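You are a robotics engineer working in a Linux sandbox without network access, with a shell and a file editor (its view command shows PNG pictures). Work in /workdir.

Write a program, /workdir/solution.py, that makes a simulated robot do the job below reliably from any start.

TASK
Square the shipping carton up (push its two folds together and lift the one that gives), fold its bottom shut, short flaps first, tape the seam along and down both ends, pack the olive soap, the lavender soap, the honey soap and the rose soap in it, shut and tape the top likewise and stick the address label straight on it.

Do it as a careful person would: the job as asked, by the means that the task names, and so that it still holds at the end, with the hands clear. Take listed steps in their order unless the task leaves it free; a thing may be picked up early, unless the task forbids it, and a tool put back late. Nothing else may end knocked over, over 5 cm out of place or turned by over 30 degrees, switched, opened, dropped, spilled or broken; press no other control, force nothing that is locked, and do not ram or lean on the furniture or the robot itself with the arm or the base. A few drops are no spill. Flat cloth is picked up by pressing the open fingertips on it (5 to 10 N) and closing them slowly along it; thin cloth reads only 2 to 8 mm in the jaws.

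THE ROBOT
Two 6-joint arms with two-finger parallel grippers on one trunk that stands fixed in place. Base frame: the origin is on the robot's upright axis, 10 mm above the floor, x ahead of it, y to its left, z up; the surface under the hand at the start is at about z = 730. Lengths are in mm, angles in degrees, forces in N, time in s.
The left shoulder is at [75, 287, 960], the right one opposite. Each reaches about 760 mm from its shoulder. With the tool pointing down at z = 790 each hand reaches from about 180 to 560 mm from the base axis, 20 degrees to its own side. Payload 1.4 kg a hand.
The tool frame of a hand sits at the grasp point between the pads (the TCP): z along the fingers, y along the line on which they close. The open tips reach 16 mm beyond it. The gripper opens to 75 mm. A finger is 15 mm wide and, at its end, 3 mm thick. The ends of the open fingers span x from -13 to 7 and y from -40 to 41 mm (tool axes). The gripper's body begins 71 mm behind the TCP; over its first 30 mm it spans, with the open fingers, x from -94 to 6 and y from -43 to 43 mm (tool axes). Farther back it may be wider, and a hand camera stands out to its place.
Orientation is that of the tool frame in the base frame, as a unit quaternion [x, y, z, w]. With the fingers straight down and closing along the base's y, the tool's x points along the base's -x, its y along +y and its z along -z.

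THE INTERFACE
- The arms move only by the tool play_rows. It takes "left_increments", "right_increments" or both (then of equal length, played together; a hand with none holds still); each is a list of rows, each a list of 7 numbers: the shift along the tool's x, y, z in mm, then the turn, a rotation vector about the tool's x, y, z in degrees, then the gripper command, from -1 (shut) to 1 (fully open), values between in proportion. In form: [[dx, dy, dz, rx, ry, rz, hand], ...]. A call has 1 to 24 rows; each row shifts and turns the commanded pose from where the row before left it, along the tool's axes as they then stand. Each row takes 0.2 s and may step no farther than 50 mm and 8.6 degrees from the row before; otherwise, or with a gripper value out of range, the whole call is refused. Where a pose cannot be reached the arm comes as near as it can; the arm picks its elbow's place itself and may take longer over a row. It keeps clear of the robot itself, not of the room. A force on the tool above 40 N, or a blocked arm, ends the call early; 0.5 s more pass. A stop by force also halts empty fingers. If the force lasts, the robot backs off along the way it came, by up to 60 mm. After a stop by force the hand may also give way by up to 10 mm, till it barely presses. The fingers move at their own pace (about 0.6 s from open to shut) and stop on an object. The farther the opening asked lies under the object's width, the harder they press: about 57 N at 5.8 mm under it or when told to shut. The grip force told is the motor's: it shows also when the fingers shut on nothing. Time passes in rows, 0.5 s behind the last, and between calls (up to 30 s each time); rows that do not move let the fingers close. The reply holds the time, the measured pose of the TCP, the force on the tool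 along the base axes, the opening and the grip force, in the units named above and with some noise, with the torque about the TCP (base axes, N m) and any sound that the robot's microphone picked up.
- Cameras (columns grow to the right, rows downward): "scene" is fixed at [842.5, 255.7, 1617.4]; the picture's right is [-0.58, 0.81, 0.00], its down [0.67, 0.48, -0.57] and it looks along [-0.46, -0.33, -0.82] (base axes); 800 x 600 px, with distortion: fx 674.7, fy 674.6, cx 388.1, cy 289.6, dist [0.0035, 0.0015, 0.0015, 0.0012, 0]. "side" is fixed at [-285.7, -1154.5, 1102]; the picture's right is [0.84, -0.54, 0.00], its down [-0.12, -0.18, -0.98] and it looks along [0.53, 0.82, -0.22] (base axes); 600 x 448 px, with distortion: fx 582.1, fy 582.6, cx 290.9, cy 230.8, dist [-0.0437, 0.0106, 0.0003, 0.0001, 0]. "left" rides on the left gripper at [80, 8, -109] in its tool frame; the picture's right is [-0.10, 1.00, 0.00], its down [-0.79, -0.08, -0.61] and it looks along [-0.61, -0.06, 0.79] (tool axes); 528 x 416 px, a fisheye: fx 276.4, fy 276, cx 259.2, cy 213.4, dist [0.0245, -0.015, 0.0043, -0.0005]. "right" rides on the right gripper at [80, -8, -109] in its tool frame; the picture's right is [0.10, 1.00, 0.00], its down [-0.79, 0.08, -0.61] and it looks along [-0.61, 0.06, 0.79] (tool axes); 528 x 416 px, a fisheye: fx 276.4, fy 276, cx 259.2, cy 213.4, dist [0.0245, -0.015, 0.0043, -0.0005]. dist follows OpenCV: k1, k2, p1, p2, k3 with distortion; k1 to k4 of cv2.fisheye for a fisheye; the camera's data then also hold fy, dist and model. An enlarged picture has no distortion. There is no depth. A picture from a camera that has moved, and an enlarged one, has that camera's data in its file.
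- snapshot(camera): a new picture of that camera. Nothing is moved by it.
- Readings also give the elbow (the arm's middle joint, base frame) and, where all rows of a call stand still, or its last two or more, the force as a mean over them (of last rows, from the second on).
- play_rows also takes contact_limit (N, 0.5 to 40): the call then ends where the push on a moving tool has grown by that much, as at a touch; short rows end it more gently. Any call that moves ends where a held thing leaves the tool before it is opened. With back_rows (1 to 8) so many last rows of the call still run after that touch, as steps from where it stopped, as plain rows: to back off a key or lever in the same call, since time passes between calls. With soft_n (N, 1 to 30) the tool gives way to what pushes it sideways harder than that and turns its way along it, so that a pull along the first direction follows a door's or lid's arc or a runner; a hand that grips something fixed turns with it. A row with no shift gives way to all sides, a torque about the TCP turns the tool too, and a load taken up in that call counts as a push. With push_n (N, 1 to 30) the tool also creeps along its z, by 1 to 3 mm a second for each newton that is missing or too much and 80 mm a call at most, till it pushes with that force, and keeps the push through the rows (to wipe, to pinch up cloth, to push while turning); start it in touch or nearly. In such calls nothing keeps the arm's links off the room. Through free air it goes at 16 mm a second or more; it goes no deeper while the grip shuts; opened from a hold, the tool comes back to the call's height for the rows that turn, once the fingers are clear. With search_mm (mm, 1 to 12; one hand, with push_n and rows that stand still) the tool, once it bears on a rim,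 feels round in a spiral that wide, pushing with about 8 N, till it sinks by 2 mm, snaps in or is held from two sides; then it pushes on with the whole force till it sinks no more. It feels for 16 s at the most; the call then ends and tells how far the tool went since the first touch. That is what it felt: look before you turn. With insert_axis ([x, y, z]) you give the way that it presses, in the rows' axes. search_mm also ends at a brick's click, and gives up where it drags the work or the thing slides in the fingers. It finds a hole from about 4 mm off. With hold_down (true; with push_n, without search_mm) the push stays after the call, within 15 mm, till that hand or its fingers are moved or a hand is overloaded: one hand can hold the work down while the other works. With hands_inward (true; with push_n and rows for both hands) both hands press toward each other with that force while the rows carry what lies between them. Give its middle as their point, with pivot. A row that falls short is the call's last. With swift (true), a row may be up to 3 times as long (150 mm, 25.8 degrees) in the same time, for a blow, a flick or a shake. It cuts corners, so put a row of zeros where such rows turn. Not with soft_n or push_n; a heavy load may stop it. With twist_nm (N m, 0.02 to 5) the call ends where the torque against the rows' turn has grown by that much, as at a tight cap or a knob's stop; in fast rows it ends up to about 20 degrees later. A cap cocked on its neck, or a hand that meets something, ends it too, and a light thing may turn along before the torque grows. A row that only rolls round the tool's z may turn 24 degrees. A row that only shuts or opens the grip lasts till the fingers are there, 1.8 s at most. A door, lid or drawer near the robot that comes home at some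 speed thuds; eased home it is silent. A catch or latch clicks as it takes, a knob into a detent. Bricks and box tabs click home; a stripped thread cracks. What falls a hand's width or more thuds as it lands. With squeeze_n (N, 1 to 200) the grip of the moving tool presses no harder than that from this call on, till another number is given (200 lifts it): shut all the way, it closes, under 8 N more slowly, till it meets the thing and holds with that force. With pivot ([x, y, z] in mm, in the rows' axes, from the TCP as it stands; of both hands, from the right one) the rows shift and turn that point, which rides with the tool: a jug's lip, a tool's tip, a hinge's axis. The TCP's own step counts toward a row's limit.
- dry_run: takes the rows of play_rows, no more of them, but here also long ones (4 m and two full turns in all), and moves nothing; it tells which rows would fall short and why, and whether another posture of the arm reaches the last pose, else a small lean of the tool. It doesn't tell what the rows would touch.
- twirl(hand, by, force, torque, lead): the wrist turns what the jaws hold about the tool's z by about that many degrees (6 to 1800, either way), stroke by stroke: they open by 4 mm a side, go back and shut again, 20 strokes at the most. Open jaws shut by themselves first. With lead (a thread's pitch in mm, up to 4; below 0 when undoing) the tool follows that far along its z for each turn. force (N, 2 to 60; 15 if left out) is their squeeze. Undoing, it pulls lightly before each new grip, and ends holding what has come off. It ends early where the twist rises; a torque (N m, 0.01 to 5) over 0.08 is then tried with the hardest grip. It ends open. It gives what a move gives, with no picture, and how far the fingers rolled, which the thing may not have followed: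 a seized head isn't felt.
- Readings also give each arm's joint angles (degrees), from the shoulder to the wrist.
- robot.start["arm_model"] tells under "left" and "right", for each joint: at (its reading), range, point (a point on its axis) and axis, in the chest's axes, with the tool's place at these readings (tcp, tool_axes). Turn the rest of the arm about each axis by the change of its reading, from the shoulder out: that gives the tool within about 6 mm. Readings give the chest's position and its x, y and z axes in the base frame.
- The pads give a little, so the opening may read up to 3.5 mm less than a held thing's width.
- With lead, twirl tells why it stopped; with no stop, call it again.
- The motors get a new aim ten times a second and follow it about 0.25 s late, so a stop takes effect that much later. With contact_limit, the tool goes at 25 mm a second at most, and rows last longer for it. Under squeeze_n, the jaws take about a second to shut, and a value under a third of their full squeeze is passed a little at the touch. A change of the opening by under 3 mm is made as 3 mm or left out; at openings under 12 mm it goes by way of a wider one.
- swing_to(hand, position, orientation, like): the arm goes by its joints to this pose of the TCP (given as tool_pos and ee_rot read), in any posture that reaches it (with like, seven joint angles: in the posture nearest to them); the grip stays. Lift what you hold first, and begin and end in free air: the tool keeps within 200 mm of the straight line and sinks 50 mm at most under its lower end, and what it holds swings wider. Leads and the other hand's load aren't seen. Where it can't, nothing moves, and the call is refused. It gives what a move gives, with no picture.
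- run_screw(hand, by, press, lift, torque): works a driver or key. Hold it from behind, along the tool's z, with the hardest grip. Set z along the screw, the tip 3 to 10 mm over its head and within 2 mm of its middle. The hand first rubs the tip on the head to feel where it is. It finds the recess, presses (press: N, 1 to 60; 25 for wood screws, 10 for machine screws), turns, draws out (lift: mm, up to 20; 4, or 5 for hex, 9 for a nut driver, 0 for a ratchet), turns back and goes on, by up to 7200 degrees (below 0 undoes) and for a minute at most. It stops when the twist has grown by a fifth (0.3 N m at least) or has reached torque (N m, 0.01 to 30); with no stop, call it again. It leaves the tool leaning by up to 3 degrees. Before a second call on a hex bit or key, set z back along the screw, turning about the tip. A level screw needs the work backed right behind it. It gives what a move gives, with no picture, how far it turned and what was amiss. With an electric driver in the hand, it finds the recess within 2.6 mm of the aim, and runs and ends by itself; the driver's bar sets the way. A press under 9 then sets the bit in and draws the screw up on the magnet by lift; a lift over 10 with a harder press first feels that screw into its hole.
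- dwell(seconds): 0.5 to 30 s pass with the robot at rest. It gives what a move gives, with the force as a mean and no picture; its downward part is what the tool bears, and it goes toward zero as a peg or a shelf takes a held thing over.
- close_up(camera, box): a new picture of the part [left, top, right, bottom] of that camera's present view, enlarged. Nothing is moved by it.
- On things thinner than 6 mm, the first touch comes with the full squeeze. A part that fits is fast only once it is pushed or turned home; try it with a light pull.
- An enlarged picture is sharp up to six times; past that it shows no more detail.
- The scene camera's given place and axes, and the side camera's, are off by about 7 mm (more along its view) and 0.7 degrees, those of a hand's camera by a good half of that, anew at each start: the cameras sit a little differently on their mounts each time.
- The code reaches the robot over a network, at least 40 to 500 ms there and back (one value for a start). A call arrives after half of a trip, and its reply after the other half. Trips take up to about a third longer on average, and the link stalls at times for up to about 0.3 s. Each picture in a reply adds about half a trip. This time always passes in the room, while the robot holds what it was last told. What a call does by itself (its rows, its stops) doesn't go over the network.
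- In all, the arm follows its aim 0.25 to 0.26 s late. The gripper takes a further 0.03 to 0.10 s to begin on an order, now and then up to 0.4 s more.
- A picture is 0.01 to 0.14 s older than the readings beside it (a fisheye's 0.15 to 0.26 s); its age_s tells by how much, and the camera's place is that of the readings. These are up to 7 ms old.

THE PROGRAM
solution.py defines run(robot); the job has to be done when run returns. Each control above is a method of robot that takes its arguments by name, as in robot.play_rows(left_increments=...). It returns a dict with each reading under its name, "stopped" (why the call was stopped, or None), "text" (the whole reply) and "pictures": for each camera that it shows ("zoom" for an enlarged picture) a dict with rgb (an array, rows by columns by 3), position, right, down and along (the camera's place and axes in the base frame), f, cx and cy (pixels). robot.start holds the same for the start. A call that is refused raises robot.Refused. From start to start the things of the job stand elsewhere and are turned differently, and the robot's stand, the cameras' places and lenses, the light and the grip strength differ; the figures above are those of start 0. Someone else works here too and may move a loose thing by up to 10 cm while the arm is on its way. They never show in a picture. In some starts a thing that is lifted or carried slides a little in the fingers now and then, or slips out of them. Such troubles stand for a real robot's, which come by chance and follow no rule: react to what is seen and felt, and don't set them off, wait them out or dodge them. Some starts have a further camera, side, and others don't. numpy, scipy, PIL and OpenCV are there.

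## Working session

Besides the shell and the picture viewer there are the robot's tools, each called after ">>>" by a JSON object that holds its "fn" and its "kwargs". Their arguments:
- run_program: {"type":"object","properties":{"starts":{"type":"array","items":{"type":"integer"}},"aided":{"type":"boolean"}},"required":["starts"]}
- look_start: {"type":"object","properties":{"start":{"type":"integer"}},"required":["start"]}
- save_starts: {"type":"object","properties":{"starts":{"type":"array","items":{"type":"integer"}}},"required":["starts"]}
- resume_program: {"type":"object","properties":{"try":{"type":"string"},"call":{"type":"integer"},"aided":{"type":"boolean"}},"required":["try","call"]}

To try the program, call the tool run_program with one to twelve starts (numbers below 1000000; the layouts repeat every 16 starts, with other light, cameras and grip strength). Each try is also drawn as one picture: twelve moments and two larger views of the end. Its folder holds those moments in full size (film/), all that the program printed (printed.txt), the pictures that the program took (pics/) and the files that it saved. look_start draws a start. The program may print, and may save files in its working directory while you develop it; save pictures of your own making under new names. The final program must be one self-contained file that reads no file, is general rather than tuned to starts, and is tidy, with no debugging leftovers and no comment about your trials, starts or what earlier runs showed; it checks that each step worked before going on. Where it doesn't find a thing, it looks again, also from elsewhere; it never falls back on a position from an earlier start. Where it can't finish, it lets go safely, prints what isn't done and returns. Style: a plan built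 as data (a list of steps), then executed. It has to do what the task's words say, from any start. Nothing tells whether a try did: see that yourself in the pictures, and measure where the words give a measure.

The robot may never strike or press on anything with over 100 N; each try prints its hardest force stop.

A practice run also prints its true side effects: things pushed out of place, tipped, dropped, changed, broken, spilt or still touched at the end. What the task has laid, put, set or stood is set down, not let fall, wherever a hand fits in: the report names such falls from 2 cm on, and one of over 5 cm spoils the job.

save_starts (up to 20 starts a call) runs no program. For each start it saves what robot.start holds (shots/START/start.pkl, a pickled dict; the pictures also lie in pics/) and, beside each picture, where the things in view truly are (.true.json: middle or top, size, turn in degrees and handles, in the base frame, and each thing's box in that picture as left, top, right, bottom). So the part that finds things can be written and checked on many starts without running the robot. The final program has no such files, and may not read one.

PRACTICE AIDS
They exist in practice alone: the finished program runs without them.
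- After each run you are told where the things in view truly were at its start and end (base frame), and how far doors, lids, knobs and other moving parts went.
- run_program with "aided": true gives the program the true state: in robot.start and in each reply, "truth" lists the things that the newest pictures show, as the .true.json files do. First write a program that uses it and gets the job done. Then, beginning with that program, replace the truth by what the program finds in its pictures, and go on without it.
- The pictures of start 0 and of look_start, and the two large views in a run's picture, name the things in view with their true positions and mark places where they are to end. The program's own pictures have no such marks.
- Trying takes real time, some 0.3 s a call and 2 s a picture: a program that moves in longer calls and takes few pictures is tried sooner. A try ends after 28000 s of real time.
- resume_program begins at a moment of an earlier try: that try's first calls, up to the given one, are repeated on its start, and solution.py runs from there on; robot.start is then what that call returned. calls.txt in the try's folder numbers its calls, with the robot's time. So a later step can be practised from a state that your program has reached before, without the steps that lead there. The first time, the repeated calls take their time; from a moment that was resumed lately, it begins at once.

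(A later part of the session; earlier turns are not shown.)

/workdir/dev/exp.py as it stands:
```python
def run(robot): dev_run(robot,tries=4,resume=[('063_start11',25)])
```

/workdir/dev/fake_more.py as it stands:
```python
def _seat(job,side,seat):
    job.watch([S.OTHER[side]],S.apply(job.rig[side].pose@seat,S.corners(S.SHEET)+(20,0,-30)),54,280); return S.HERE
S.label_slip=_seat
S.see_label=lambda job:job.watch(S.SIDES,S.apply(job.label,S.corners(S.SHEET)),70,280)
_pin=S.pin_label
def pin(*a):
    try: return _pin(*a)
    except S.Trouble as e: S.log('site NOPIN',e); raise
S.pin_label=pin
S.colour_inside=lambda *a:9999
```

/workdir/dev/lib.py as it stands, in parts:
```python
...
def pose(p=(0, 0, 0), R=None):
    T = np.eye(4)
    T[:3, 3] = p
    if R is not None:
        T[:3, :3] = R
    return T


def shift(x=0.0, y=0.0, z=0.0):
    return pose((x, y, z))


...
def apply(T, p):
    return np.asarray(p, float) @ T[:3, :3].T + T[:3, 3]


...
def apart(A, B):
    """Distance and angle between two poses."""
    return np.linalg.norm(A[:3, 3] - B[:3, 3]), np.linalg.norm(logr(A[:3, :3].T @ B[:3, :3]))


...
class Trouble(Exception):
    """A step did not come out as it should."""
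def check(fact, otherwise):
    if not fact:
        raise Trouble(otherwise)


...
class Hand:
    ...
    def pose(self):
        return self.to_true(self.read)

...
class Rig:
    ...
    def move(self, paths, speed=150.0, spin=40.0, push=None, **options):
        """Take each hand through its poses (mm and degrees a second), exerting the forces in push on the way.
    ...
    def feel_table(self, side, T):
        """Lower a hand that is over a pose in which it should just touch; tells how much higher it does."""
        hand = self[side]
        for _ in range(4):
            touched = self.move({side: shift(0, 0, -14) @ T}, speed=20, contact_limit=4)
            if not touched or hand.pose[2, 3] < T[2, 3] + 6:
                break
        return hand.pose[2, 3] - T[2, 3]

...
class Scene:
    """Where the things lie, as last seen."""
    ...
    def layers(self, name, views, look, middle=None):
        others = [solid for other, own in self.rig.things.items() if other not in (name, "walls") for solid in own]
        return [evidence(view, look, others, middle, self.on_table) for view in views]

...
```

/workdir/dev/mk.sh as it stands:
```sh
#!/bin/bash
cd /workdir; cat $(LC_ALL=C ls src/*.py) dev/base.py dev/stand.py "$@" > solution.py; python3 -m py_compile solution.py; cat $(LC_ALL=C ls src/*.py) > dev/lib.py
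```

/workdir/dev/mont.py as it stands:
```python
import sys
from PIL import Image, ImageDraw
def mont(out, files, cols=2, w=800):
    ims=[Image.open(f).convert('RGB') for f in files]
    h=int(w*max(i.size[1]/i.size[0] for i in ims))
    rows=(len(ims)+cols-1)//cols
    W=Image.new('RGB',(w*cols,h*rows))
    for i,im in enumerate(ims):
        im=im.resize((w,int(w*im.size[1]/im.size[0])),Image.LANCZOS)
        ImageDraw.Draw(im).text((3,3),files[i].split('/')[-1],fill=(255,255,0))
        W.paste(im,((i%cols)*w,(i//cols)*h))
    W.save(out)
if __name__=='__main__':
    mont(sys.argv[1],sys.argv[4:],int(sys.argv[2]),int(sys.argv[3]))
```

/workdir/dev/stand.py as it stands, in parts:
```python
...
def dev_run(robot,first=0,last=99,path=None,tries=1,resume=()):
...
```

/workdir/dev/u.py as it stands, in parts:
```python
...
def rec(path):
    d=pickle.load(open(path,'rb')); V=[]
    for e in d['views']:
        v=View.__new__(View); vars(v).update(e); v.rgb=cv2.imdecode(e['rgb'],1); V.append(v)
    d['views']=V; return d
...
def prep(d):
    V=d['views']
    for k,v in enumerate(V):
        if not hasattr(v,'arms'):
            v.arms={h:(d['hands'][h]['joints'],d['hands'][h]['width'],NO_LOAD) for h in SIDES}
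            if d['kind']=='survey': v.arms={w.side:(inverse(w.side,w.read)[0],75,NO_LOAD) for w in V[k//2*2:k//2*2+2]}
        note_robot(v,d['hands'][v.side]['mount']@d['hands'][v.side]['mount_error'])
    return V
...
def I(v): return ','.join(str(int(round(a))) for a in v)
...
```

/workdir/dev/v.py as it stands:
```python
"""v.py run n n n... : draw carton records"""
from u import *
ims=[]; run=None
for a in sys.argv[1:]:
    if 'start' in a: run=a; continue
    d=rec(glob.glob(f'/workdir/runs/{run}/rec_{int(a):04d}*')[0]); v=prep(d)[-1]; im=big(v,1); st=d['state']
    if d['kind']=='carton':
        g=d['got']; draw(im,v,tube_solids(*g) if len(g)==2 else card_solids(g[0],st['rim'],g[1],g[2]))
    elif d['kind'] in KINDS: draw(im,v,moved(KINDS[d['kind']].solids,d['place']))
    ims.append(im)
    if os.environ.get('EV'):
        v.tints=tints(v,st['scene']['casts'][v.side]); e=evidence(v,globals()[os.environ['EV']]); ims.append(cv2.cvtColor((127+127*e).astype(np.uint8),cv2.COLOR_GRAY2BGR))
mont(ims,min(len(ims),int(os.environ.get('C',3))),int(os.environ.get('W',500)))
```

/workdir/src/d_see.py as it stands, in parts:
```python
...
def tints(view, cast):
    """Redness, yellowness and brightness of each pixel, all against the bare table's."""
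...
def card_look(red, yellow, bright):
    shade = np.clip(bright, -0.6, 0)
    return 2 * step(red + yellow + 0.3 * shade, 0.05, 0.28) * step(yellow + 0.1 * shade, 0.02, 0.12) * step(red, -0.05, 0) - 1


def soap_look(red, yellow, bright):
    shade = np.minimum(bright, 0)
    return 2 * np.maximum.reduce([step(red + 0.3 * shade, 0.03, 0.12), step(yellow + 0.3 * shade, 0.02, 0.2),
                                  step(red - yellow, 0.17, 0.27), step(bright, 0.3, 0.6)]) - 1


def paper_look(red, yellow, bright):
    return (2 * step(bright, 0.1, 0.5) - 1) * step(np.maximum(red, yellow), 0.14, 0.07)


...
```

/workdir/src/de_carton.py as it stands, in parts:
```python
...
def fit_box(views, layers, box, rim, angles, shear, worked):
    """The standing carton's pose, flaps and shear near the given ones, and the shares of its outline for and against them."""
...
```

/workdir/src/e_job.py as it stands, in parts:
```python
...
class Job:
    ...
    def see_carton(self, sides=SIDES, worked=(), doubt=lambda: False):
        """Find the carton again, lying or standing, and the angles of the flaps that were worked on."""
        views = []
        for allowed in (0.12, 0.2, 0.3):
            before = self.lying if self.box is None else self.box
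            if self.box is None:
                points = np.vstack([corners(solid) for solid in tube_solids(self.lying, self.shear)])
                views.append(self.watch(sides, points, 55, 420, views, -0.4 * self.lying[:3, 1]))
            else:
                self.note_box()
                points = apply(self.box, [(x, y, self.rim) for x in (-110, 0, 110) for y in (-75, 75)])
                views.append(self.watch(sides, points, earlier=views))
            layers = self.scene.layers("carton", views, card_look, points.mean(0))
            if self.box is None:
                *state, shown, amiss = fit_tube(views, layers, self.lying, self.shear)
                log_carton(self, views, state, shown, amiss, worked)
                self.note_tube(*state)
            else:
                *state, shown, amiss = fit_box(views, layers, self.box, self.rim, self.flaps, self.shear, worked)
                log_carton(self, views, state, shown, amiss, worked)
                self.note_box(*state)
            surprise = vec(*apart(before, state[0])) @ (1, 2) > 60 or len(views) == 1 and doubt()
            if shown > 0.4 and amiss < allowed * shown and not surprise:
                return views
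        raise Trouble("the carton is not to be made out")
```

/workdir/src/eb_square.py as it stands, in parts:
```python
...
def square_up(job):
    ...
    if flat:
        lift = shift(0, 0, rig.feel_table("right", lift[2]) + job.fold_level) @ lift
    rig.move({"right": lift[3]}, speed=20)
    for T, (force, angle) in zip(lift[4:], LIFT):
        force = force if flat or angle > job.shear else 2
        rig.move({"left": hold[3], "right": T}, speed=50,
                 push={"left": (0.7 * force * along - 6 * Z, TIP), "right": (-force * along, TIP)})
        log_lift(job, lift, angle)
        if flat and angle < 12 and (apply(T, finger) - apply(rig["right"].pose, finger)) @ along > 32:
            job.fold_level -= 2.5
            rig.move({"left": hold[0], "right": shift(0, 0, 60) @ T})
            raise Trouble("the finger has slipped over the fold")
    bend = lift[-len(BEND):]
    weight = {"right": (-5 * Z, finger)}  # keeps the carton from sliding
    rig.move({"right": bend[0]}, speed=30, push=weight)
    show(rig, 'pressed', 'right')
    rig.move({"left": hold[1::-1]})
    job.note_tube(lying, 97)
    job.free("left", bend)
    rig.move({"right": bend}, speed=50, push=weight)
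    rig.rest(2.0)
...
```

```bash
cd /workdir; cat src/f_flaps.py; python3 dev/mont.py dev/m.png 3 400 runs/068_start64/01[457]_scene*.png; cat /tmp/fakes.txt
```

```text
# ---------------------------------------------------------------- folding the flaps

RAMP = ((0, 0, 7.5), (12, 0, 7), (26, 2, 5.5), (40, 6, 4.5), (55, 11, 4), (68, 15, 4))  # flap angle, hand's turn, force


def ramp_ways(k, places):
    """Ways to fold a flap by its top edge under a sloping side of the shut fingers, and the forces that it takes.

    The push is so steep that the light carton stays put. The ways are given from the middle of the carton's rim."""
    flap, end = CREASES[k], 90 if k % 2 else 118
    fingers = FINGERS[:28, :3] @ np.swapaxes(ATTITUDES, 1, 2)
    tips = fingers[np.arange(len(fingers)), (fingers[:, :8] @ vec(sn(25), 0, -cs(25))).argmax(1)]
    behind = fingers[:, 8:] - tips[:, None]
    slopes = np.degrees(np.arctan2(behind[..., 2], behind[..., 0]))
    paths = []
    for i in np.flatnonzero(np.abs(slopes.min(1) - 27) < 4):
        ramp = behind[i, slopes[i].argmin()]
        ramp = 17 * ramp / math.hypot(ramp[0], ramp[2])
        path = [pose(rotv(Y * a) @ (-4, 0, 75), rotv(Y * flatter)) @ pose(-tips[i] - ramp, ATTITUDES[i])
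                for a, flatter, _ in RAMP]
        path += [pose(rotv(Y * a) @ (-4, -ramp[1], 57), rotv(Y * flatter)) @ pose(-tips[i], ATTITUDES[i])
                 for a, flatter in np.linspace((80, 15), (end, 0), 3)]
        paths += [flap @ shift(0, place, 0) @ np.array(path) for place in places]
    stages = [(force, 14) for *_, force in RAMP] + [(5, 90 - a) for a in np.linspace(80, end, 3)]
    return np.array(paths), np.array([flap[:3, :3] @ rotv(Y * -slant) @ -Z * force * (1.4 if k % 2 else 1) for force, slant in stages])


def wedge_ways():
    """Ways to hold both short flaps down, one with the fingertips and one with the heel of the fingers."""
    poses = []
    for roll, skew in product(range(-12, 25, 6), range(-24, 17, 8)):
        R = rotv(Z * skew) @ rotv(X * roll) @ rotv(Y * 33) @ down()
        tip, heel = R @ (-6, 0, 16), R @ (-94, 0, -52)
        poses += [pose(vec(0, y, -2) - (*(tip + heel)[:2] / 2, heel[2]), R) for y in range(15, 41, 5)]
    return np.stack([shift(0, 0, 90) @ poses, poses], 1)


RAMP_WAYS = [ramp_ways(k, places) for k, places in enumerate(((0,), (20, 40), (-15, 0), (70, 85)))]
RAMP_SIDES = ("right", "right", "right", "left")
WEDGE_WAYS = wedge_ways()


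def ramp_way(rig, box, rim, k, without=(), other=None):
    flaps = carton_solids(box, rim, (0, 0, 0, 0))[1:]
    body, end = block(box, (-114, -79, 0), (114, 79, rim - 25)), block(box, (60, -79, 0), (114, 79, rim - 4))
    near = (flaps[1:], [body], [*flaps[1::2], end], [flaps[1], body])[k]
    paths = box @ shift(0, 0, rim) @ RAMP_WAYS[k][0]
    judged = [0, 2, 4] if k == 3 else [0, 2, 4, 6, 8]
    room = Room(rig.table, rig.solids("carton", *without) + near, other, RAMP_WAYS[k][1][judged] @ box[:3, :3].T)
    return room.choose(RAMP_SIDES[k], paths, "a flap", judged=judged, dislike=8 * paths[:, 0, 2, 2])


def wedge_way(rig, box, rim, without=()):
    beside = carton_solids(box, rim, (90, -8, 90, 45))[2::2]
    return Room(rig.table, rig.solids("carton", *without) + beside).choose(
        "right", box @ shift(0, 0, rim) @ WEDGE_WAYS, "the short flaps", dislike=8 * WEDGE_WAYS[:, 0, 2, 2])


class Ramp:
    """One hand's way over one flap, from where that flap stands."""

    def __init__(self, job, k):
        self.rig, self.side = job.rig, RAMP_SIDES[k]
        self.path = ramp_way(job.rig, job.box, job.rim, k, other=job.rig.room(self.side).other)
        self.forces = RAMP_WAYS[k][1] @ job.box[:3, :3].T
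        self.done = int(np.argmin([abs(angle + 4 - job.flaps[k]) for angle, *_ in RAMP]))
        outward = 75 * sn(min(0, job.flaps[k] + 4)) * flap_frame(job.box, k, job.rim)[:3, 0]
        self.path[0, :3, 3] += outward
        job.rig[self.side].opening = 0
        job.rig.travel(self.side, shift(0, 0, 40) @ self.path[self.done])
        job.rig.move({self.side: shift(0, 0, 8) @ self.path[self.done]}, speed=60)

    def go(self, until=9):
        part = slice(self.done, until)
        self.rig.move({self.side: self.path[part]}, speed=40, push={self.side: (self.forces[part], TIP)})
        self.done = until

    def lean_aside(self, solids):
        """Keep the flap down, but turn the hand about its fingertips, away from some solids."""
        last, rig = self.path[-1], self.rig
        turns = np.array(list(product(range(-30, 31, 10), repeat=3)))
        poses = np.array([touching(apply(last, TIP), rotv(by) @ last[:3, :3]) for by in turns])
        points = carried(poses, np.vstack([FINGERS[8:], PALM])[:, :3])
        rise = (points[..., 2] - apply(last, TIP)[2]) / np.linalg.norm(points - apply(last, TIP), axis=-1)
        dislike = np.linalg.norm(turns, axis=1) / 5 + wanting(rise.min(1), 0.1, 0.25) - np.minimum(distance(points[:, 8:], solids).min(1), 25)
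        aside = rig.room(self.side, "carton").choose(self.side, poses[:, None], "a flap", dislike=dislike)
        log('   aside', I(logr(aside[0][:3, :3] @ last[:3, :3].T)), round(distance(apply(aside[0], FINGERS[16:, :3]), solids).min()))
        rig.move({self.side: aside}, push={self.side: (self.forces[-1], TIP)})


def pinch_way(job, stops, rim, flaps=(0, 0, 0, 0), shear=90, without=(), which=(1, 3)):
    """A hand and its way that take the open carton by a long flap and lead that through some of the carton's poses."""
    ways = list(product(which, (1, -1), (0, -35, 35), range(-45, 46, 15)))
    grasps = np.array([flap_frame(HERE, k, rim, shear) @ turn(Y, flaps[k] * (abs(flaps[k]) > 16))
                       @ touching(vec(-2, place, 48), rotv(X * tilt) @ axes(-Z, way * X)) for k, way, place, tilt in ways])
    stops = np.array([shift(0, 0, 55) @ stops[0], *stops, shift(0, 0, 55) @ stops[-1]])
    solids = carton_solids(HERE, rim, flaps, shear)
    cramped = distance(carried(grasps, FINGERS[:, :3]), solids[1::2]).min(1) < 12
    cramped |= (distance(carried(grasps, PALM[:, :3]), solids) - PALM[:, 3]).min(1) < 10
    side, k = job.either_hand(stops @ grasps[~cramped, None], "a flap", 46, np.abs(ways)[~cramped, 2:].sum(1) / 15, without)
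    return side, stops @ grasps[~cramped][k]


def tow_stops(start, end):
    return [blend(start, end, s) for s in np.linspace(0, 1, 4)]


def pinch_flap(job, stops, which=(1, 3)):
    rig = job.rig
    side, path = pinch_way(job, stops, job.rim, job.flaps, job.shear, which=which)
    job.approach({side: path}, 46)
    rig.move({side: path[1]}, speed=80)
    rig.grip({side: 0})
    check(rig[side].width > 1, "the flap is not in the fingers")
    return side, path


def leave_flap(rig, side, path):
    rig.move({side: path[-2]}, speed=50)
    rig.grip({side: 36})
    rig.move({side: path[-1]})


def spread_flaps(job):
    """Bend the long flaps a little outward, so that the short ones pass between them."""
    for k in (1, 3):
        crease = flap_frame(HERE, k, job.rim, job.shear)
        side, path = pinch_flap(job, [job.box, job.box @ crease @ turn(Y, -22) @ inv(crease), job.box], [k])
        job.rig.move({side: path[1:3]}, speed=40, push={side: (-6 * Z, TIP)})
        DEV(job, 'spread', [side])
        leave_flap(job.rig, side, path)
        job.flaps[k] = 0
        job.see_carton([side])


def tow_box(job, site):
    """Take the open carton to a site: through the air while it is empty, since the table's drag would skew it."""
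    rig, site = job.rig, job.sites[site]
    for allowed in (1, 1.3, 2):
        gap, angle = apart(job.box, site)
        if gap < 12 * allowed and angle < 3.5 * allowed:
            return
        side, path = pinch_flap(job, tow_stops(job.box, site))
        rig.move({side: shift(0, 0, 3 if job.packed else 24) @ path[1:-1]}, speed=80, spin=30)
        DEV(job, 'towed', [side])
        if job.packed:
            rig.move({side: path[-2] @ inv(rig[side].pose) @ path[-2]}, speed=50)  # makes up for the arm's lag
        leave_flap(rig, side, path)
        job.box = site
        job.see_carton([side])
    check(apart(job.box, site)[0] < 25, "the carton does not follow the hand")


def fold_short(job, k):
    rig, enough = job.rig, 58 if job.rim == RIM_BOTTOM_UP else 45  # the soaps stop the top flaps early
    if job.flaps[k] > enough:
        return
    if job.attempt:
        tow_box(job, "work")
    if job.attempt % 2 and job.flaps[k] < 20:
        spread_flaps(job)
    job.free("left")
    ramp = Ramp(job, k)
    if job.packed:
        ramp.path[-1] = blend(*ramp.path[-2:], 0.5)
    ramp.go(4)
    log('   lag', round(apart(rig["right"].pose, rig["right"].goal)[0]))
    check(apart(rig["right"].pose, rig["right"].goal)[0] < 35, "a short flap is jammed")
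    ramp.go()
    rig.rest(2.0)
    DEV(job, 'short', 'right')
    rig.move({"right": shift(0, 0, 70) @ rig["right"].goal})
    job.flaps[k] = enough + 15
    job.see_carton(["right"], [k], lambda: job.flaps[k] <= enough)
    check(job.flaps[k] > enough, "a short flap has not taken its fold")


def fold_long(job):
    rig = job.rig
    if min(job.flaps[1::2]) > 40:
        return
    if job.flaps[3] < 35:
        wedge = wedge_way(rig, job.box, job.rim)
        job.approach({"right": wedge}, 0)
        rig.move({"right": wedge[1]}, speed=60, push={"right": (-6 * Z, (-50, 0, -18))})
        DEV(job, "wedge")
        near = Ramp(job, 3)
        near.go(5)
        DEV(job, "near55")
        rig.move({"right": wedge[0]}, speed=80)
        rig.move({"right": shift(0, -120, 0) @ wedge[0]})
    else:
        job.free("right")
        near = Ramp(job, 3)
    near.go()
    near.lean_aside([flap_solids(job.box, job.rim, (0, angle, 0, 0))[1] for angle in range(0, 90, 10)])
    job.flaps = [90, job.flaps[1], 90, 90]
    job.see_carton(["right"])
    Ramp(job, 1).go()
    DEV(job, "both")
    rig.rest(1.5)
    rig.move({side: shift(0, 0, 80) @ rig[side].goal for side in SIDES}, speed=80)
    job.note_box(flaps=(88, 53, 88, 53))
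    job.free("right")
    job.see_carton(["left"], [1, 3], lambda: min(job.flaps[1::2]) <= 40)
    check(min(job.flaps[1::2]) > 40, "a long flap has not taken its fold")
L0 robot 962s cpu 38s 
L1 robot 1026s cpu 43s 
L2 robot 940s cpu 38s 
L3 robot 971s cpu 37s 
```

View /workdir/dev/m.png

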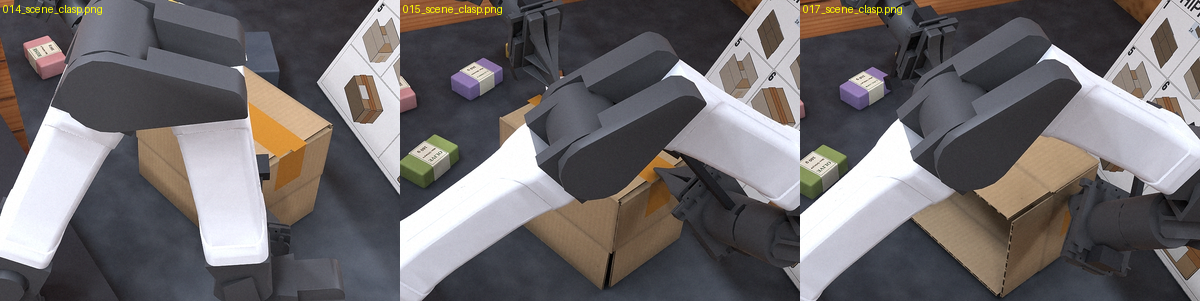

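```bash
cd /workdir; sleep 300; cat /tmp/fakes.txt; pgrep -f fake.py | wc -l
```

```text
L0 robot 962s cpu 38s 
L1 robot 1026s cpu 43s 
L2 robot 940s cpu 38s 
L3 robot 971s cpu 37s 
L4 robot 929s cpu 37s 
L5 robot 1091s cpu 45s 
L6 robot 1007s cpu 38s 
L7 robot 986s cpu 38s 
L8 robot 951s cpu 41s 
L9 robot 934s cpu 37s 
L10 robot 939s cpu 38s 
L11 robot 899s cpu 35s 
L12 robot 1000s cpu 39s 
L13 robot 938s cpu 49s 
L14 robot 971s cpu 41s 
L15 robot 967s cpu 60s 
L49 robot 1027s cpu 49s 
L50 robot 954s cpu 31s 
5
```

```bash
cd /workdir; cat > dev/exp_t.py <<'E'
def run(robot):
    dev_run(robot,tries=3,last=23 if robot.start['time_s']>600 else 6,resume=[('068_start64',5),('068_start68',5),('068_start64',20)])
E
dev/mk.sh dev/exp_t.py
```

```text
(no output)
```

>>> {"fn": "resume_program", "kwargs": {"try": "068_start64", "call": 94, "aided": true}}

```text
start 64: the program ran to its end; ended at 215 s after 30 calls; force stops 0; side effects: none; picture: runs/071_start64/film.png
truly, at the start (base frame, mm): shipping carton middle [339.0, -184.0, 739.0], turned -44.0 degrees; olive soap middle [295.0, 46.0, 754.0], turned -157.0 degrees; shipping carton inside top [312.0, -213.0, 816.0], turned -44.0 degrees; lavender soap middle [471.0, 208.0, 754.0], turned -164.0 degrees; honey soap middle [444.0, 40.0, 754.0], turned -55.0 degrees; rose soap middle [320.0, 248.0, 754.0], turned 90.0 degrees; address label middle [560.0, 27.0, 812.0], turned -119.0 degrees; shipping carton left wall middle [314.0, -160.0, 745.0], turned to 2.0 degrees (shut 90.0, open 0.0); shipping carton left top flap middle [369.0, -102.0, 745.0], turned to 0.0 degrees (shut 90.0, open 0.0); shipping carton left bottom flap middle [258.0, -217.0, 745.0], turned to 0.0 degrees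 (shut 90.0, open 0.0); shipping carton front top flap middle [397.0, -124.0, 739.0], turned to 0.0 degrees (shut 90.0, open 0.0); shipping carton front bottom flap middle [281.0, -245.0, 739.0], turned to 0.0 degrees (shut 90.0, open 0.0); shipping carton back wall middle [447.0, -289.0, 748.0], turned to 178.0 degrees (shut 90.0, open 0.0); shipping carton back top flap middle [505.0, -228.0, 748.0], turned to 0.0 degrees (shut 90.0, open 0.0); shipping carton back bottom flap middle [389.0, -349.0, 748.0], turned to 0.0 degrees (shut 90.0, open 0.0); shipping carton right wall middle [472.0, -313.0, 741.0], turned to 2.0 degrees (shut 90.0, open 0.0)
truly, at the end (base frame, mm): shipping carton middle [401.0, -131.0, 739.0], turned -75.0 degrees; olive soap middle [295.0, 46.0, 754.0], turned -157.0 degrees; shipping carton inside top [363.0, -142.0, 816.0], turned -75.0 degrees; lavender soap middle [471.0, 208.0, 754.0], turned -164.0 degrees; honey soap middle [604.0, 232.0, 754.0], turned -69.0 degrees; rose soap middle [320.0, 248.0, 754.0], turned 90.0 degrees; address label middle [560.0, 27.0, 812.0], turned -119.0 degrees; shipping carton back bottom flap middle [324.0, -164.0, 892.0], turned to 0.0 degrees (shut 90.0, open 0.0); shipping carton right bottom flap middle [355.0, -265.0, 815.0], turned to -0.0 degrees (shut 90.0, open 0.0); shipping carton back wall middle [404.0, -142.0, 892.0], turned to 94.3 degrees (shut 90.0, open 0.0); shipping carton left bottom flap middle [296.0, -50.0, 816.0], turned to 0.0 degrees (shut 90.0, open 0.0); shipping carton left wall middle [373.0, -29.0, 816.0], turned to 85.7 degrees (shut 90.0, open 0.0); shipping carton right wall middle [433.0, -244.0, 815.0], turned to 85.7 degrees (shut 90.0, open 0.0); shipping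 carton back top flap middle [485.0, -120.0, 892.0], turned to 0.0 degrees (shut 90.0, open 0.0); shipping carton left top flap middle [451.0, -8.0, 816.0], turned to 1.3 degrees (shut 90.0, open 0.0); shipping carton right top flap middle [510.0, -223.0, 815.0], turned to -0.0 degrees (shut 90.0, open 0.0)
truly, parts that move: shipping carton left wall turns from 90 (shut) to 0 (open) degrees: 2 at the start, 2 to 135 on the way, 85.7 at the end; shipping carton left top flap turns from 90 (shut) to 0 (open) degrees: 0 at the start, 0 to 3.6 on the way, 1.3 at the end; shipping carton left bottom flap turns from 90 (shut) to 0 (open) degrees: 0 at the start, 0 to 0 on the way, 0 at the end; shipping carton front top flap turns from 90 (shut) to 0 (open) degrees: 0 at the start, 0 to 0 on the way, 0 at the end; shipping carton front bottom flap turns from 90 (shut) to 0 (open) degrees: 0 at the start, 0 to 0 on the way, 0 at the end; shipping carton back wall turns from 90 (shut) to 0 (open) degrees: 178 at the start, 45 to 178 on the way, 94.3 at the end; shipping carton back top flap turns from 90 (shut) to 0 (open) degrees: 0 at the start, 0 to 0 on the way, 0 at the end; shipping carton back bottom flap turns from 90 (shut) to 0 (open) degrees: 0 at the start, 0 to 0 on the way, 0 at the end
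```

>>> {"fn": "resume_program", "kwargs": {"try": "068_start64", "call": 632, "aided": true}}

```text
start 64: the program ran to its end; ended at 1304 s after 133 calls; force stops 0; side effects: none; picture: runs/072_start64/film.png
truly, at the start (base frame, mm): shipping carton middle [339.0, -184.0, 739.0], turned -44.0 degrees; olive soap middle [295.0, 46.0, 754.0], turned -157.0 degrees; shipping carton inside top [312.0, -213.0, 816.0], turned -44.0 degrees; lavender soap middle [471.0, 208.0, 754.0], turned -164.0 degrees; honey soap middle [444.0, 40.0, 754.0], turned -55.0 degrees; rose soap middle [320.0, 248.0, 754.0], turned 90.0 degrees; address label middle [560.0, 27.0, 812.0], turned -119.0 degrees; shipping carton left wall middle [314.0, -160.0, 745.0], turned to 2.0 degrees (shut 90.0, open 0.0); shipping carton left top flap middle [369.0, -102.0, 745.0], turned to 0.0 degrees (shut 90.0, open 0.0); shipping carton left bottom flap middle [258.0, -217.0, 745.0], turned to 0.0 degrees (shut 90.0, open 0.0); shipping carton front top flap middle [397.0, -124.0, 739.0], turned to 0.0 degrees (shut 90.0, open 0.0); shipping carton front bottom flap middle [281.0, -245.0, 739.0], turned to 0.0 degrees (shut 90.0, open 0.0); shipping carton back wall middle [447.0, -289.0, 748.0], turned to 178.0 degrees (shut 90.0, open 0.0); shipping carton back top flap middle [505.0, -228.0, 748.0], turned to 0.0 degrees (shut 90.0, open 0.0); shipping carton back bottom flap middle [389.0, -349.0, 748.0], turned to 0.0 degrees (shut 90.0, open 0.0); shipping carton right wall middle [472.0, -313.0, 741.0], turned to 2.0 degrees (shut 90.0, open 0.0)
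truly, at the end (base frame, mm): shipping carton middle [498.0, -109.0, 784.0], turned -51.0 degrees; olive soap middle [485.0, -192.0, 761.0], turned -52.0 degrees; shipping carton inside top [439.0, -157.0, 745.0], turned -51.0 degrees; lavender soap middle [422.0, -109.0, 761.0], turned -51.0 degrees; honey soap middle [483.0, -194.0, 794.0], turned -51.0 degrees; rose soap middle [420.0, -112.0, 794.0], turned -51.0 degrees; address label middle [560.0, 27.0, 812.0], turned -119.0 degrees; shipping carton left top flap middle [395.0, -101.0, 827.0], turned to 88.5 degrees (shut 90.0, open 0.0); shipping carton back top flap middle [406.0, -191.0, 853.0], turned to 52.6 degrees (shut 90.0, open 0.0); shipping carton front top flap middle [476.0, -127.0, 855.0], turned to 49.1 degrees (shut 90.0, open 0.0); shipping carton left wall middle [370.0, -73.0, 784.0], turned to 87.9 degrees (shut 90.0, open 0.0); shipping carton back wall middle [383.0, -210.0, 784.0], turned to 92.1 degrees (shut 90.0, open 0.0); shipping carton left bottom flap middle [395.0, -101.0, 743.0], turned to 89.7 degrees (shut 90.0, open 0.0); shipping carton right top flap middle [486.0, -217.0, 827.0], turned to 88.6 degrees (shut 90.0, open 0.0); shipping carton back bottom flap middle [412.0, -186.0, 739.0], turned to 90.0 degrees (shut 90.0, open 0.0); shipping carton front bottom flap middle [469.0, -133.0, 739.0], turned to 90.0 degrees (shut 90.0, open 0.0)
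truly, parts that move: shipping carton left wall turns from 90 (shut) to 0 (open) degrees: 2 at the start, 2 to 134.7 on the way, 87.9 at the end; shipping carton left top flap turns from 90 (shut) to 0 (open) degrees: 0 at the start, 0 to 101.1 on the way, 88.5 at the end; shipping carton left bottom flap turns from 90 (shut) to 0 (open) degrees: 0 at the start, 0 to 129.2 on the way, 89.7 at the end; shipping carton front top flap turns from 90 (shut) to 0 (open) degrees: 0 at the start, -20.7 to 90.3 on the way, 49.1 at the end; shipping carton front bottom flap turns from 90 (shut) to 0 (open) degrees: 0 at the start, -1.8 to 90.3 on the way, 90 at the end; shipping carton back wall turns from 90 (shut) to 0 (open) degrees: 178 at the start, 45.3 to 178 on the way, 92.1 at the end; shipping carton back top flap turns from 90 (shut) to 0 (open) degrees: 0 at the start, -20.8 to 90.3 on the way, 52.6 at the end; shipping carton back bottom flap turns from 90 (shut) to 0 (open) degrees: 0 at the start, -4.7 to 90.3 on the way, 90 at the end
Could not fold the first short top flap: stopped in row 13 (right hand): the arm was blocked (hand on something outside); the commanded pose is now the measured one
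```

```bash
cd /workdir; cat runs/071*/log.txt runs/072*/log.txt | cut -c1-150; tail -n +19 /tmp/fakes.txt | grep -v "robot .* cpu [0-9]*s $"; wc -l /tmp/fakes.txt
```

```text
#5 [94] 161s square the carton up
   lift 2 r 252,-4,8 F 5,4,-1 l -117,0,-1 felt 0.1
   lift 2 r 248,-5,9 F 10,-1,1 l -115,1,1 felt 0.1
   lift 10 r 245,-7,29 F 11,-1,0 l -114,0,1 felt 0.1
   lift 12 r 240,-11,37 F 19,1,3 l -113,2,2 felt 0.1
   lift 20 r 238,-9,57 F 9,1,1 l -116,1,1 felt 0.1
   lift 35 r 226,-5,88 F 6,2,0 l -117,1,0 felt 0.1
[112] pressed |r 413,-198,918 e-7,-10,3 3d F-2,-5,10 M-33,-14,2 w74.7
[116] bent |r 389,-107,878 e-7,0,3 1d F2,1,9 M-23,-10,1 w74.4
  [123] carton l 400,-132,-75 d -4,0,0 a 88 true [85.7] q 85/2
#6 [124] end
#20 [632] 1065s fold the first short top flap
   lag 19
  [636] stopped in row 13 (right hand): the arm was blocked (hand on something outside)
TROUBLE [636] stopped in row 13 (right hand): the arm was blocked (hand on something outside); the commanded pose is now the @fold_short>go>move>play
  [646] carton r 429,-139,-50 d -22,5,3 a 0,2,-2,2 true -3,-0,1,3 sh 90/88 q 75/10
  [650] carton l 429,-138,-50 d 0,1,0 a 0,2,-2,2 true -3,-0,1,3 sh 90/88 q 73/11
[656] towed |r 378,-206,899 e-2,1,-2 1d F1,2,-1 M-1,12,12 w2.7
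  [665] carton r 436,-155,-49 d -6,0,3 a 0,0,0,0 true -3,-0,1,3 sh 90/88 q 69/14
  [668] carton r 435,-155,-49 d -1,0,0 a 0,0,0,0 true -3,-0,1,3 sh 90/88 q 72/10
[674] spread |l 502,-80,886 e11,-15,23 7d F-3,2,9 M17,-17,-16 w2.7
  [682] carton l 441,-154,-51 d 3,5,-2 a 0,0,0,0 true -3,-4,1,3 sh 90/88 q 70/10
  [685] carton l 440,-155,-51 d 0,-2,-1 a 0,0,0,0 true -3,-4,1,3 sh 90/88 q 74/13
[691] spread |r 357,-220,893 e7,6,9 3d F0,-5,17 M20,51,28 w2.7
  [699] carton r 439,-157,-50 d 2,-2,1 a 0,0,0,0 true -3,-4,1,-4 sh 90/88 q 69/13
  [702] carton r 438,-156,-50 d -2,0,1 a 0,0,0,0 true -3,-4,1,-4 sh 90/88 q 71/11
   lag 5
[708] short |r 472,-200,834 e3,1,7 1d F-5,2,8 M5,6,-5 w0.0
  [714] carton r 440,-158,-49 d 3,0,0 a 56,0,0,0 true 57,-4,1,-4 sh 90/88 q 64/15
  [717] carton r 438,-155,-51 d -3,0,-1 a 56,-2,0,-4 true 57,-4,1,-4 sh 90/88 q 64/16
  [721] carton r 441,-157,-50 d 4,2,0 a 60,-1,0,-5 true 57,-4,1,-4 sh 90/88 q 70/11
#21 [722] 1222s fold the second short top flap
   lag 8
[727] short |r 410,-112,834 e6,2,6 2d F2,-5,9 M-10,-10,-3 w0.0
  [733] carton r 440,-156,-51 d -1,-1,0 a 60,0,54,-5 true 57,-4,57,-4 sh 90/88 q 76/9
  [736] carton r 439,-155,-50 d -2,0,0 a 60,0,64,-7 true 57,-4,57,-4 sh 90/88 q 74/8
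#22 [737] 1248s fold the long top flaps
   aside 30,-10,20 20
  [753] carton r 439,-155,-50 d -1,0,0 a 90,0,90,90 true 90,-4,90,90 sh 90/88 q 79/3
  [764] carton l 437,-160,-51 d 3,-4,-1 a 88,52,88,54 true 89,49,88,53 sh 90/88 q 87/6
#23 [765] end
L62 robot 107s cpu 20s FAIL #5 square up: the finger has slipped over the fold @square_up
L61 robot 169s cpu 35s FAIL #5 square up: the finger has slipped over the fold @square_up
L63 robot 120s cpu 26s FAIL #5 square up: the finger has slipped over the fold @square_up
24 /tmp/fakes.txt
```

```bash
cd /workdir/dev; EV=card_look C=2 W=450 python3 v.py 072_start64 717 2>&1 | tail -3; cat fake.py | head -50
```

```text
"""offline dry run of the whole PLAN on cached scenes: perfect tracking, no pictures. usage: fake.py layout [first last]"""
import os,sys,pickle,time; os.environ['OFFLINE']='1'; os.environ['OMP_NUM_THREADS']=os.environ['OPENBLAS_NUM_THREADS']='1'; os.chdir('/tmp'); sys.path.insert(0,'/workdir')
import solution as S, numpy as np
class Fake:
    class Refused(Exception): pass
    def __init__(s,d):
        s.T={h:d['hands'][h]['aim'].copy() for h in S.SIDES}; s.w={h:d['hands'][h]['width'] for h in S.SIDES}; s.t=0; s.start=s.r()
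    def r(s):
        o=dict(stopped=None,text='time_s',pictures={},time_s=s.t)
        for h in S.SIDES:
            o.update({h+'_joint angles':S.joints_told(h,S.inverse(h,s.T[h])[0]),h+'_tool_pos':s.T[h][:3,3].copy(),h+'_wrist_force':[0,0,0],h+'_moment':[0,0,0],h+'_gripper_width':s.w[h]})
        return o
    def play_rows(s,**k):
        for h in S.SIDES:
            for r in k.get(h+'_increments',[]):
                assert np.linalg.norm(r[:3])<=50 and np.linalg.norm(r[3:6])<=8.6
                s.T[h]=s.T[h]@S.pose(r[:3],S.rotv(r[3:6])); s.w[h]=round((r[6]+1)*37.5,1); n=len(k[h+'_increments'])
        s.t+=.2*n+.8; return s.r()
    def dwell(s,seconds): s.t+=seconds+.3; return s.r()
real=S.check
S.check=lambda f,m:real(f or not m.startswith(('no ','there is no','the right hand cannot')),m)
S.Job.look=lambda *a,**k:None; S.Scene.find=lambda *a:True; S.Scene.layers=lambda *a:None; S.fit_tube=lambda v,l,a,b:(a,b,1,0); S.fit_box=lambda v,l,b,r,a,s,w:(b,a,s,1,0)
S.log_carton=S.see_held_gun=S.log_roller=lambda *a:None; S.taped_share=lambda *a:1; S.Rig.feel_table=lambda *a:0
exec(open('/workdir/dev/fake_more.py').read())
out=[]; S.log=lambda *a:out.append(' '.join(map(str,a)).strip()) if str(a[0]).strip().startswith(tuple(os.environ.get('SHOW','site').split(','))) else None
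d=pickle.load(open(f'/workdir/dev/scenes/{sys.argv[1]}.pkl','rb')); f=Fake(d); job=S.Job(S.Spy(f)); rig=job.rig; rig.table=d['table']; S.ZERO_ERRORS.update(d['zero'])
for h in S.SIDES: rig[h].mount=d['hands'][h]['mount']
for n,P in d['places'].items(): job.scene.note(n,P,S.WALLS if n=='walls' else None)
job.scene.corner=d['places']['walls']; job.note_tube(job.scene['carton'],2); t0=time.time()
for k,(what,do,*args) in list(enumerate(S.PLAN))[1:int(sys.argv[2]) if sys.argv[2:] else 99]:
    try: do(job,*args)
    except S.Trouble as e:
        import traceback; job.F={f.f_code.co_name:dict(f.f_locals) for f,_ in traceback.walk_tb(e.__traceback__)}; out.append(f'FAIL #{k} {what}: {e} @'+'>'.join(x.name for x in traceback.extract_tb(e.__traceback__)[1:])); break
print(f'L{sys.argv[1]} robot {f.t:.0f}s cpu {time.time()-t0:.0f}s','|'.join(out).replace(' the carton ',' ').replace('site ','').replace('dislike ',''))
```

View /workdir/dev/m.png

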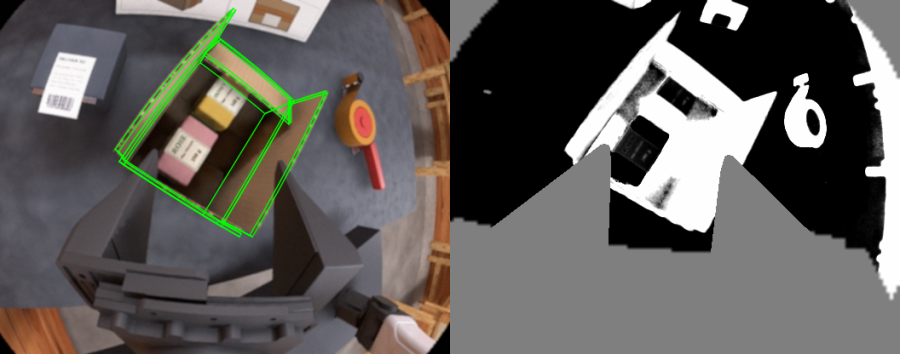

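```bash
cd /workdir; cat > /tmp/e.py <<'E'
import sys; sys.path.insert(0,'dev'); from ed import *
sub('d_see','def paper_look(','''def packed_look(*tint):
    return np.maximum(card_look(*tint), 0.7 * soap_look(*tint) - 0.3)


def paper_look(''')
sub('e_job','self.scene.layers("carton", views, card_look, points.mean(0))','self.scene.layers("carton", views, packed_look if self.packed else card_look, points.mean(0))')
sub('b_rig','''        for _ in range(4):
            touched = self.move({side: shift(0, 0, -14) @ T}, speed=20, contact_limit=4)
            if not touched or hand.pose[2, 3] < T[2, 3] + 6:''','''        for believed in (1, 3, 6, 6):  # The joints' friction may feel like a touch.
            touched = self.move({side: shift(0, 0, -14) @ T}, speed=20, contact_limit=4)
            if not touched or hand.pose[2, 3] < T[2, 3] + believed:''')
sub('f_flaps','goal)[0] < 35, "a short','goal)[0] < (35 if job.attempt else 15), "a short')
sub('eb_square','''        if flat and angle < 12 and (apply(T, finger) - apply(rig["right"].pose, finger)) @ along > 32:
            job.fold_level -= 2.5
            rig.move({"left": hold[0], "right": shift(0, 0, 60) @ T})
            raise Trouble("the finger has slipped over the fold")
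''','''        slipped = flat and angle < 12 and (apply(T, finger) - apply(rig["right"].pose, finger)) @ along > 28
        job.fold_level -= 2.5 * slipped
        check(not slipped, "the finger has slipped over the fold")
''')
E
python3 /tmp/e.py; dev/mk.sh dev/exp.py; cat > dev/t20.py <<'E'
from u import *
import random; random.seed(1)
fs=[f for f in glob.glob('/workdir/runs/068_*/rec_*_carton.pkl')+glob.glob('/workdir/runs/072_*/rec_*_carton.pkl') if int(f.split('rec_')[1][:4])>450]; random.shuffle(fs); n=0
for f in fs:
    d=rec(f); st=d['state']
    if not st['packed'] or len(d['views'])>1: continue
    V=prep(d); rig=types.SimpleNamespace(table=d['table'],things=d['things']); sc=Scene(rig); vars(sc).update(st['scene'])
    for v in V: v.tints=tints(v,sc.casts[v.side])
    o=[fit_box(V,sc.layers('carton',V,L,apply(st['box'],(0,0,95))),st['box'],st['rim'],st['flaps'],st['shear'],list(d['worked'])) for L in (card_look,packed_look)]
    print(f[14:34],I(apart(o[0][0],o[1][0])),*[f"{I(a[1])} q{a[3]*100:.0f}/{a[4]*100:.0f}" for a in o]); n+=1
    if n>21: break
E
cd dev; python3 t20.py
```

```text
068_start65/rec_0651 1,0 90,90,90,90 q94/3 90,90,90,90 q95/2
068_start65/rec_0475 0,0 0,0,0,0 q69/14 0,0,0,0 q72/4
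068_start67/rec_0490 2,1 0,0,0,0 q64/18 0,0,0,0 q65/8
068_start77/rec_0574 0,0 90,0,90,90 q78/3 90,0,90,90 q78/1
072_start64/rec_0714 1,0 56,0,0,0 q64/15 56,0,0,0 q68/4
072_start64/rec_0665 0,0 0,0,0,0 q69/14 0,0,0,0 q74/1
068_start77/rec_0535 1,1 56,0,0,0 q63/19 56,0,0,0 q67/7
068_start67/rec_0514 0,0 0,0,0,0 q67/18 0,0,0,0 q71/6
068_start71/rec_0648 1,0 90,90,90,90 q89/3 90,90,90,90 q89/2
068_start72/rec_0615 2,0 74,0,56,0 q74/9 74,0,56,-1 q76/3
068_start64/rec_0690 1,1 0,4,0,4 q54/8 -4,0,0,4 q56/0
068_start76/rec_0798 2,2 90,72,90,70 q89/4 90,72,90,70 q90/3
068_start72/rec_0597 1,0 56,0,0,0 q63/18 58,0,0,0 q66/8
068_start74/rec_0661 0,0 90,90,90,90 q87/2 90,90,90,90 q88/1
068_start76/rec_0456 0,0 0,0,0,0 q63/16 0,0,0,0 q67/5
068_start71/rec_0560 1,0 66,0,54,0 q76/11 66,0,56,0 q78/4
068_start74/rec_0595 1,0 90,0,90,90 q78/4 90,0,90,90 q79/1
068_start76/rec_0769 1,0 90,84,90,84 q81/11 90,82,90,80 q84/3
068_start65/rec_0451 1,1 0,0,0,0 q70/11 0,0,0,0 q73/3
068_start65/rec_0563 1,0 66,0,56,0 q76/10 66,0,54,0 q78/3
068_start64/rec_0544 0,0 0,0,0,0 q67/17 0,0,0,0 q71/6
068_start72/rec_0580 0,0 0,0,0,0 q61/18 0,0,0,0 q65/6
```

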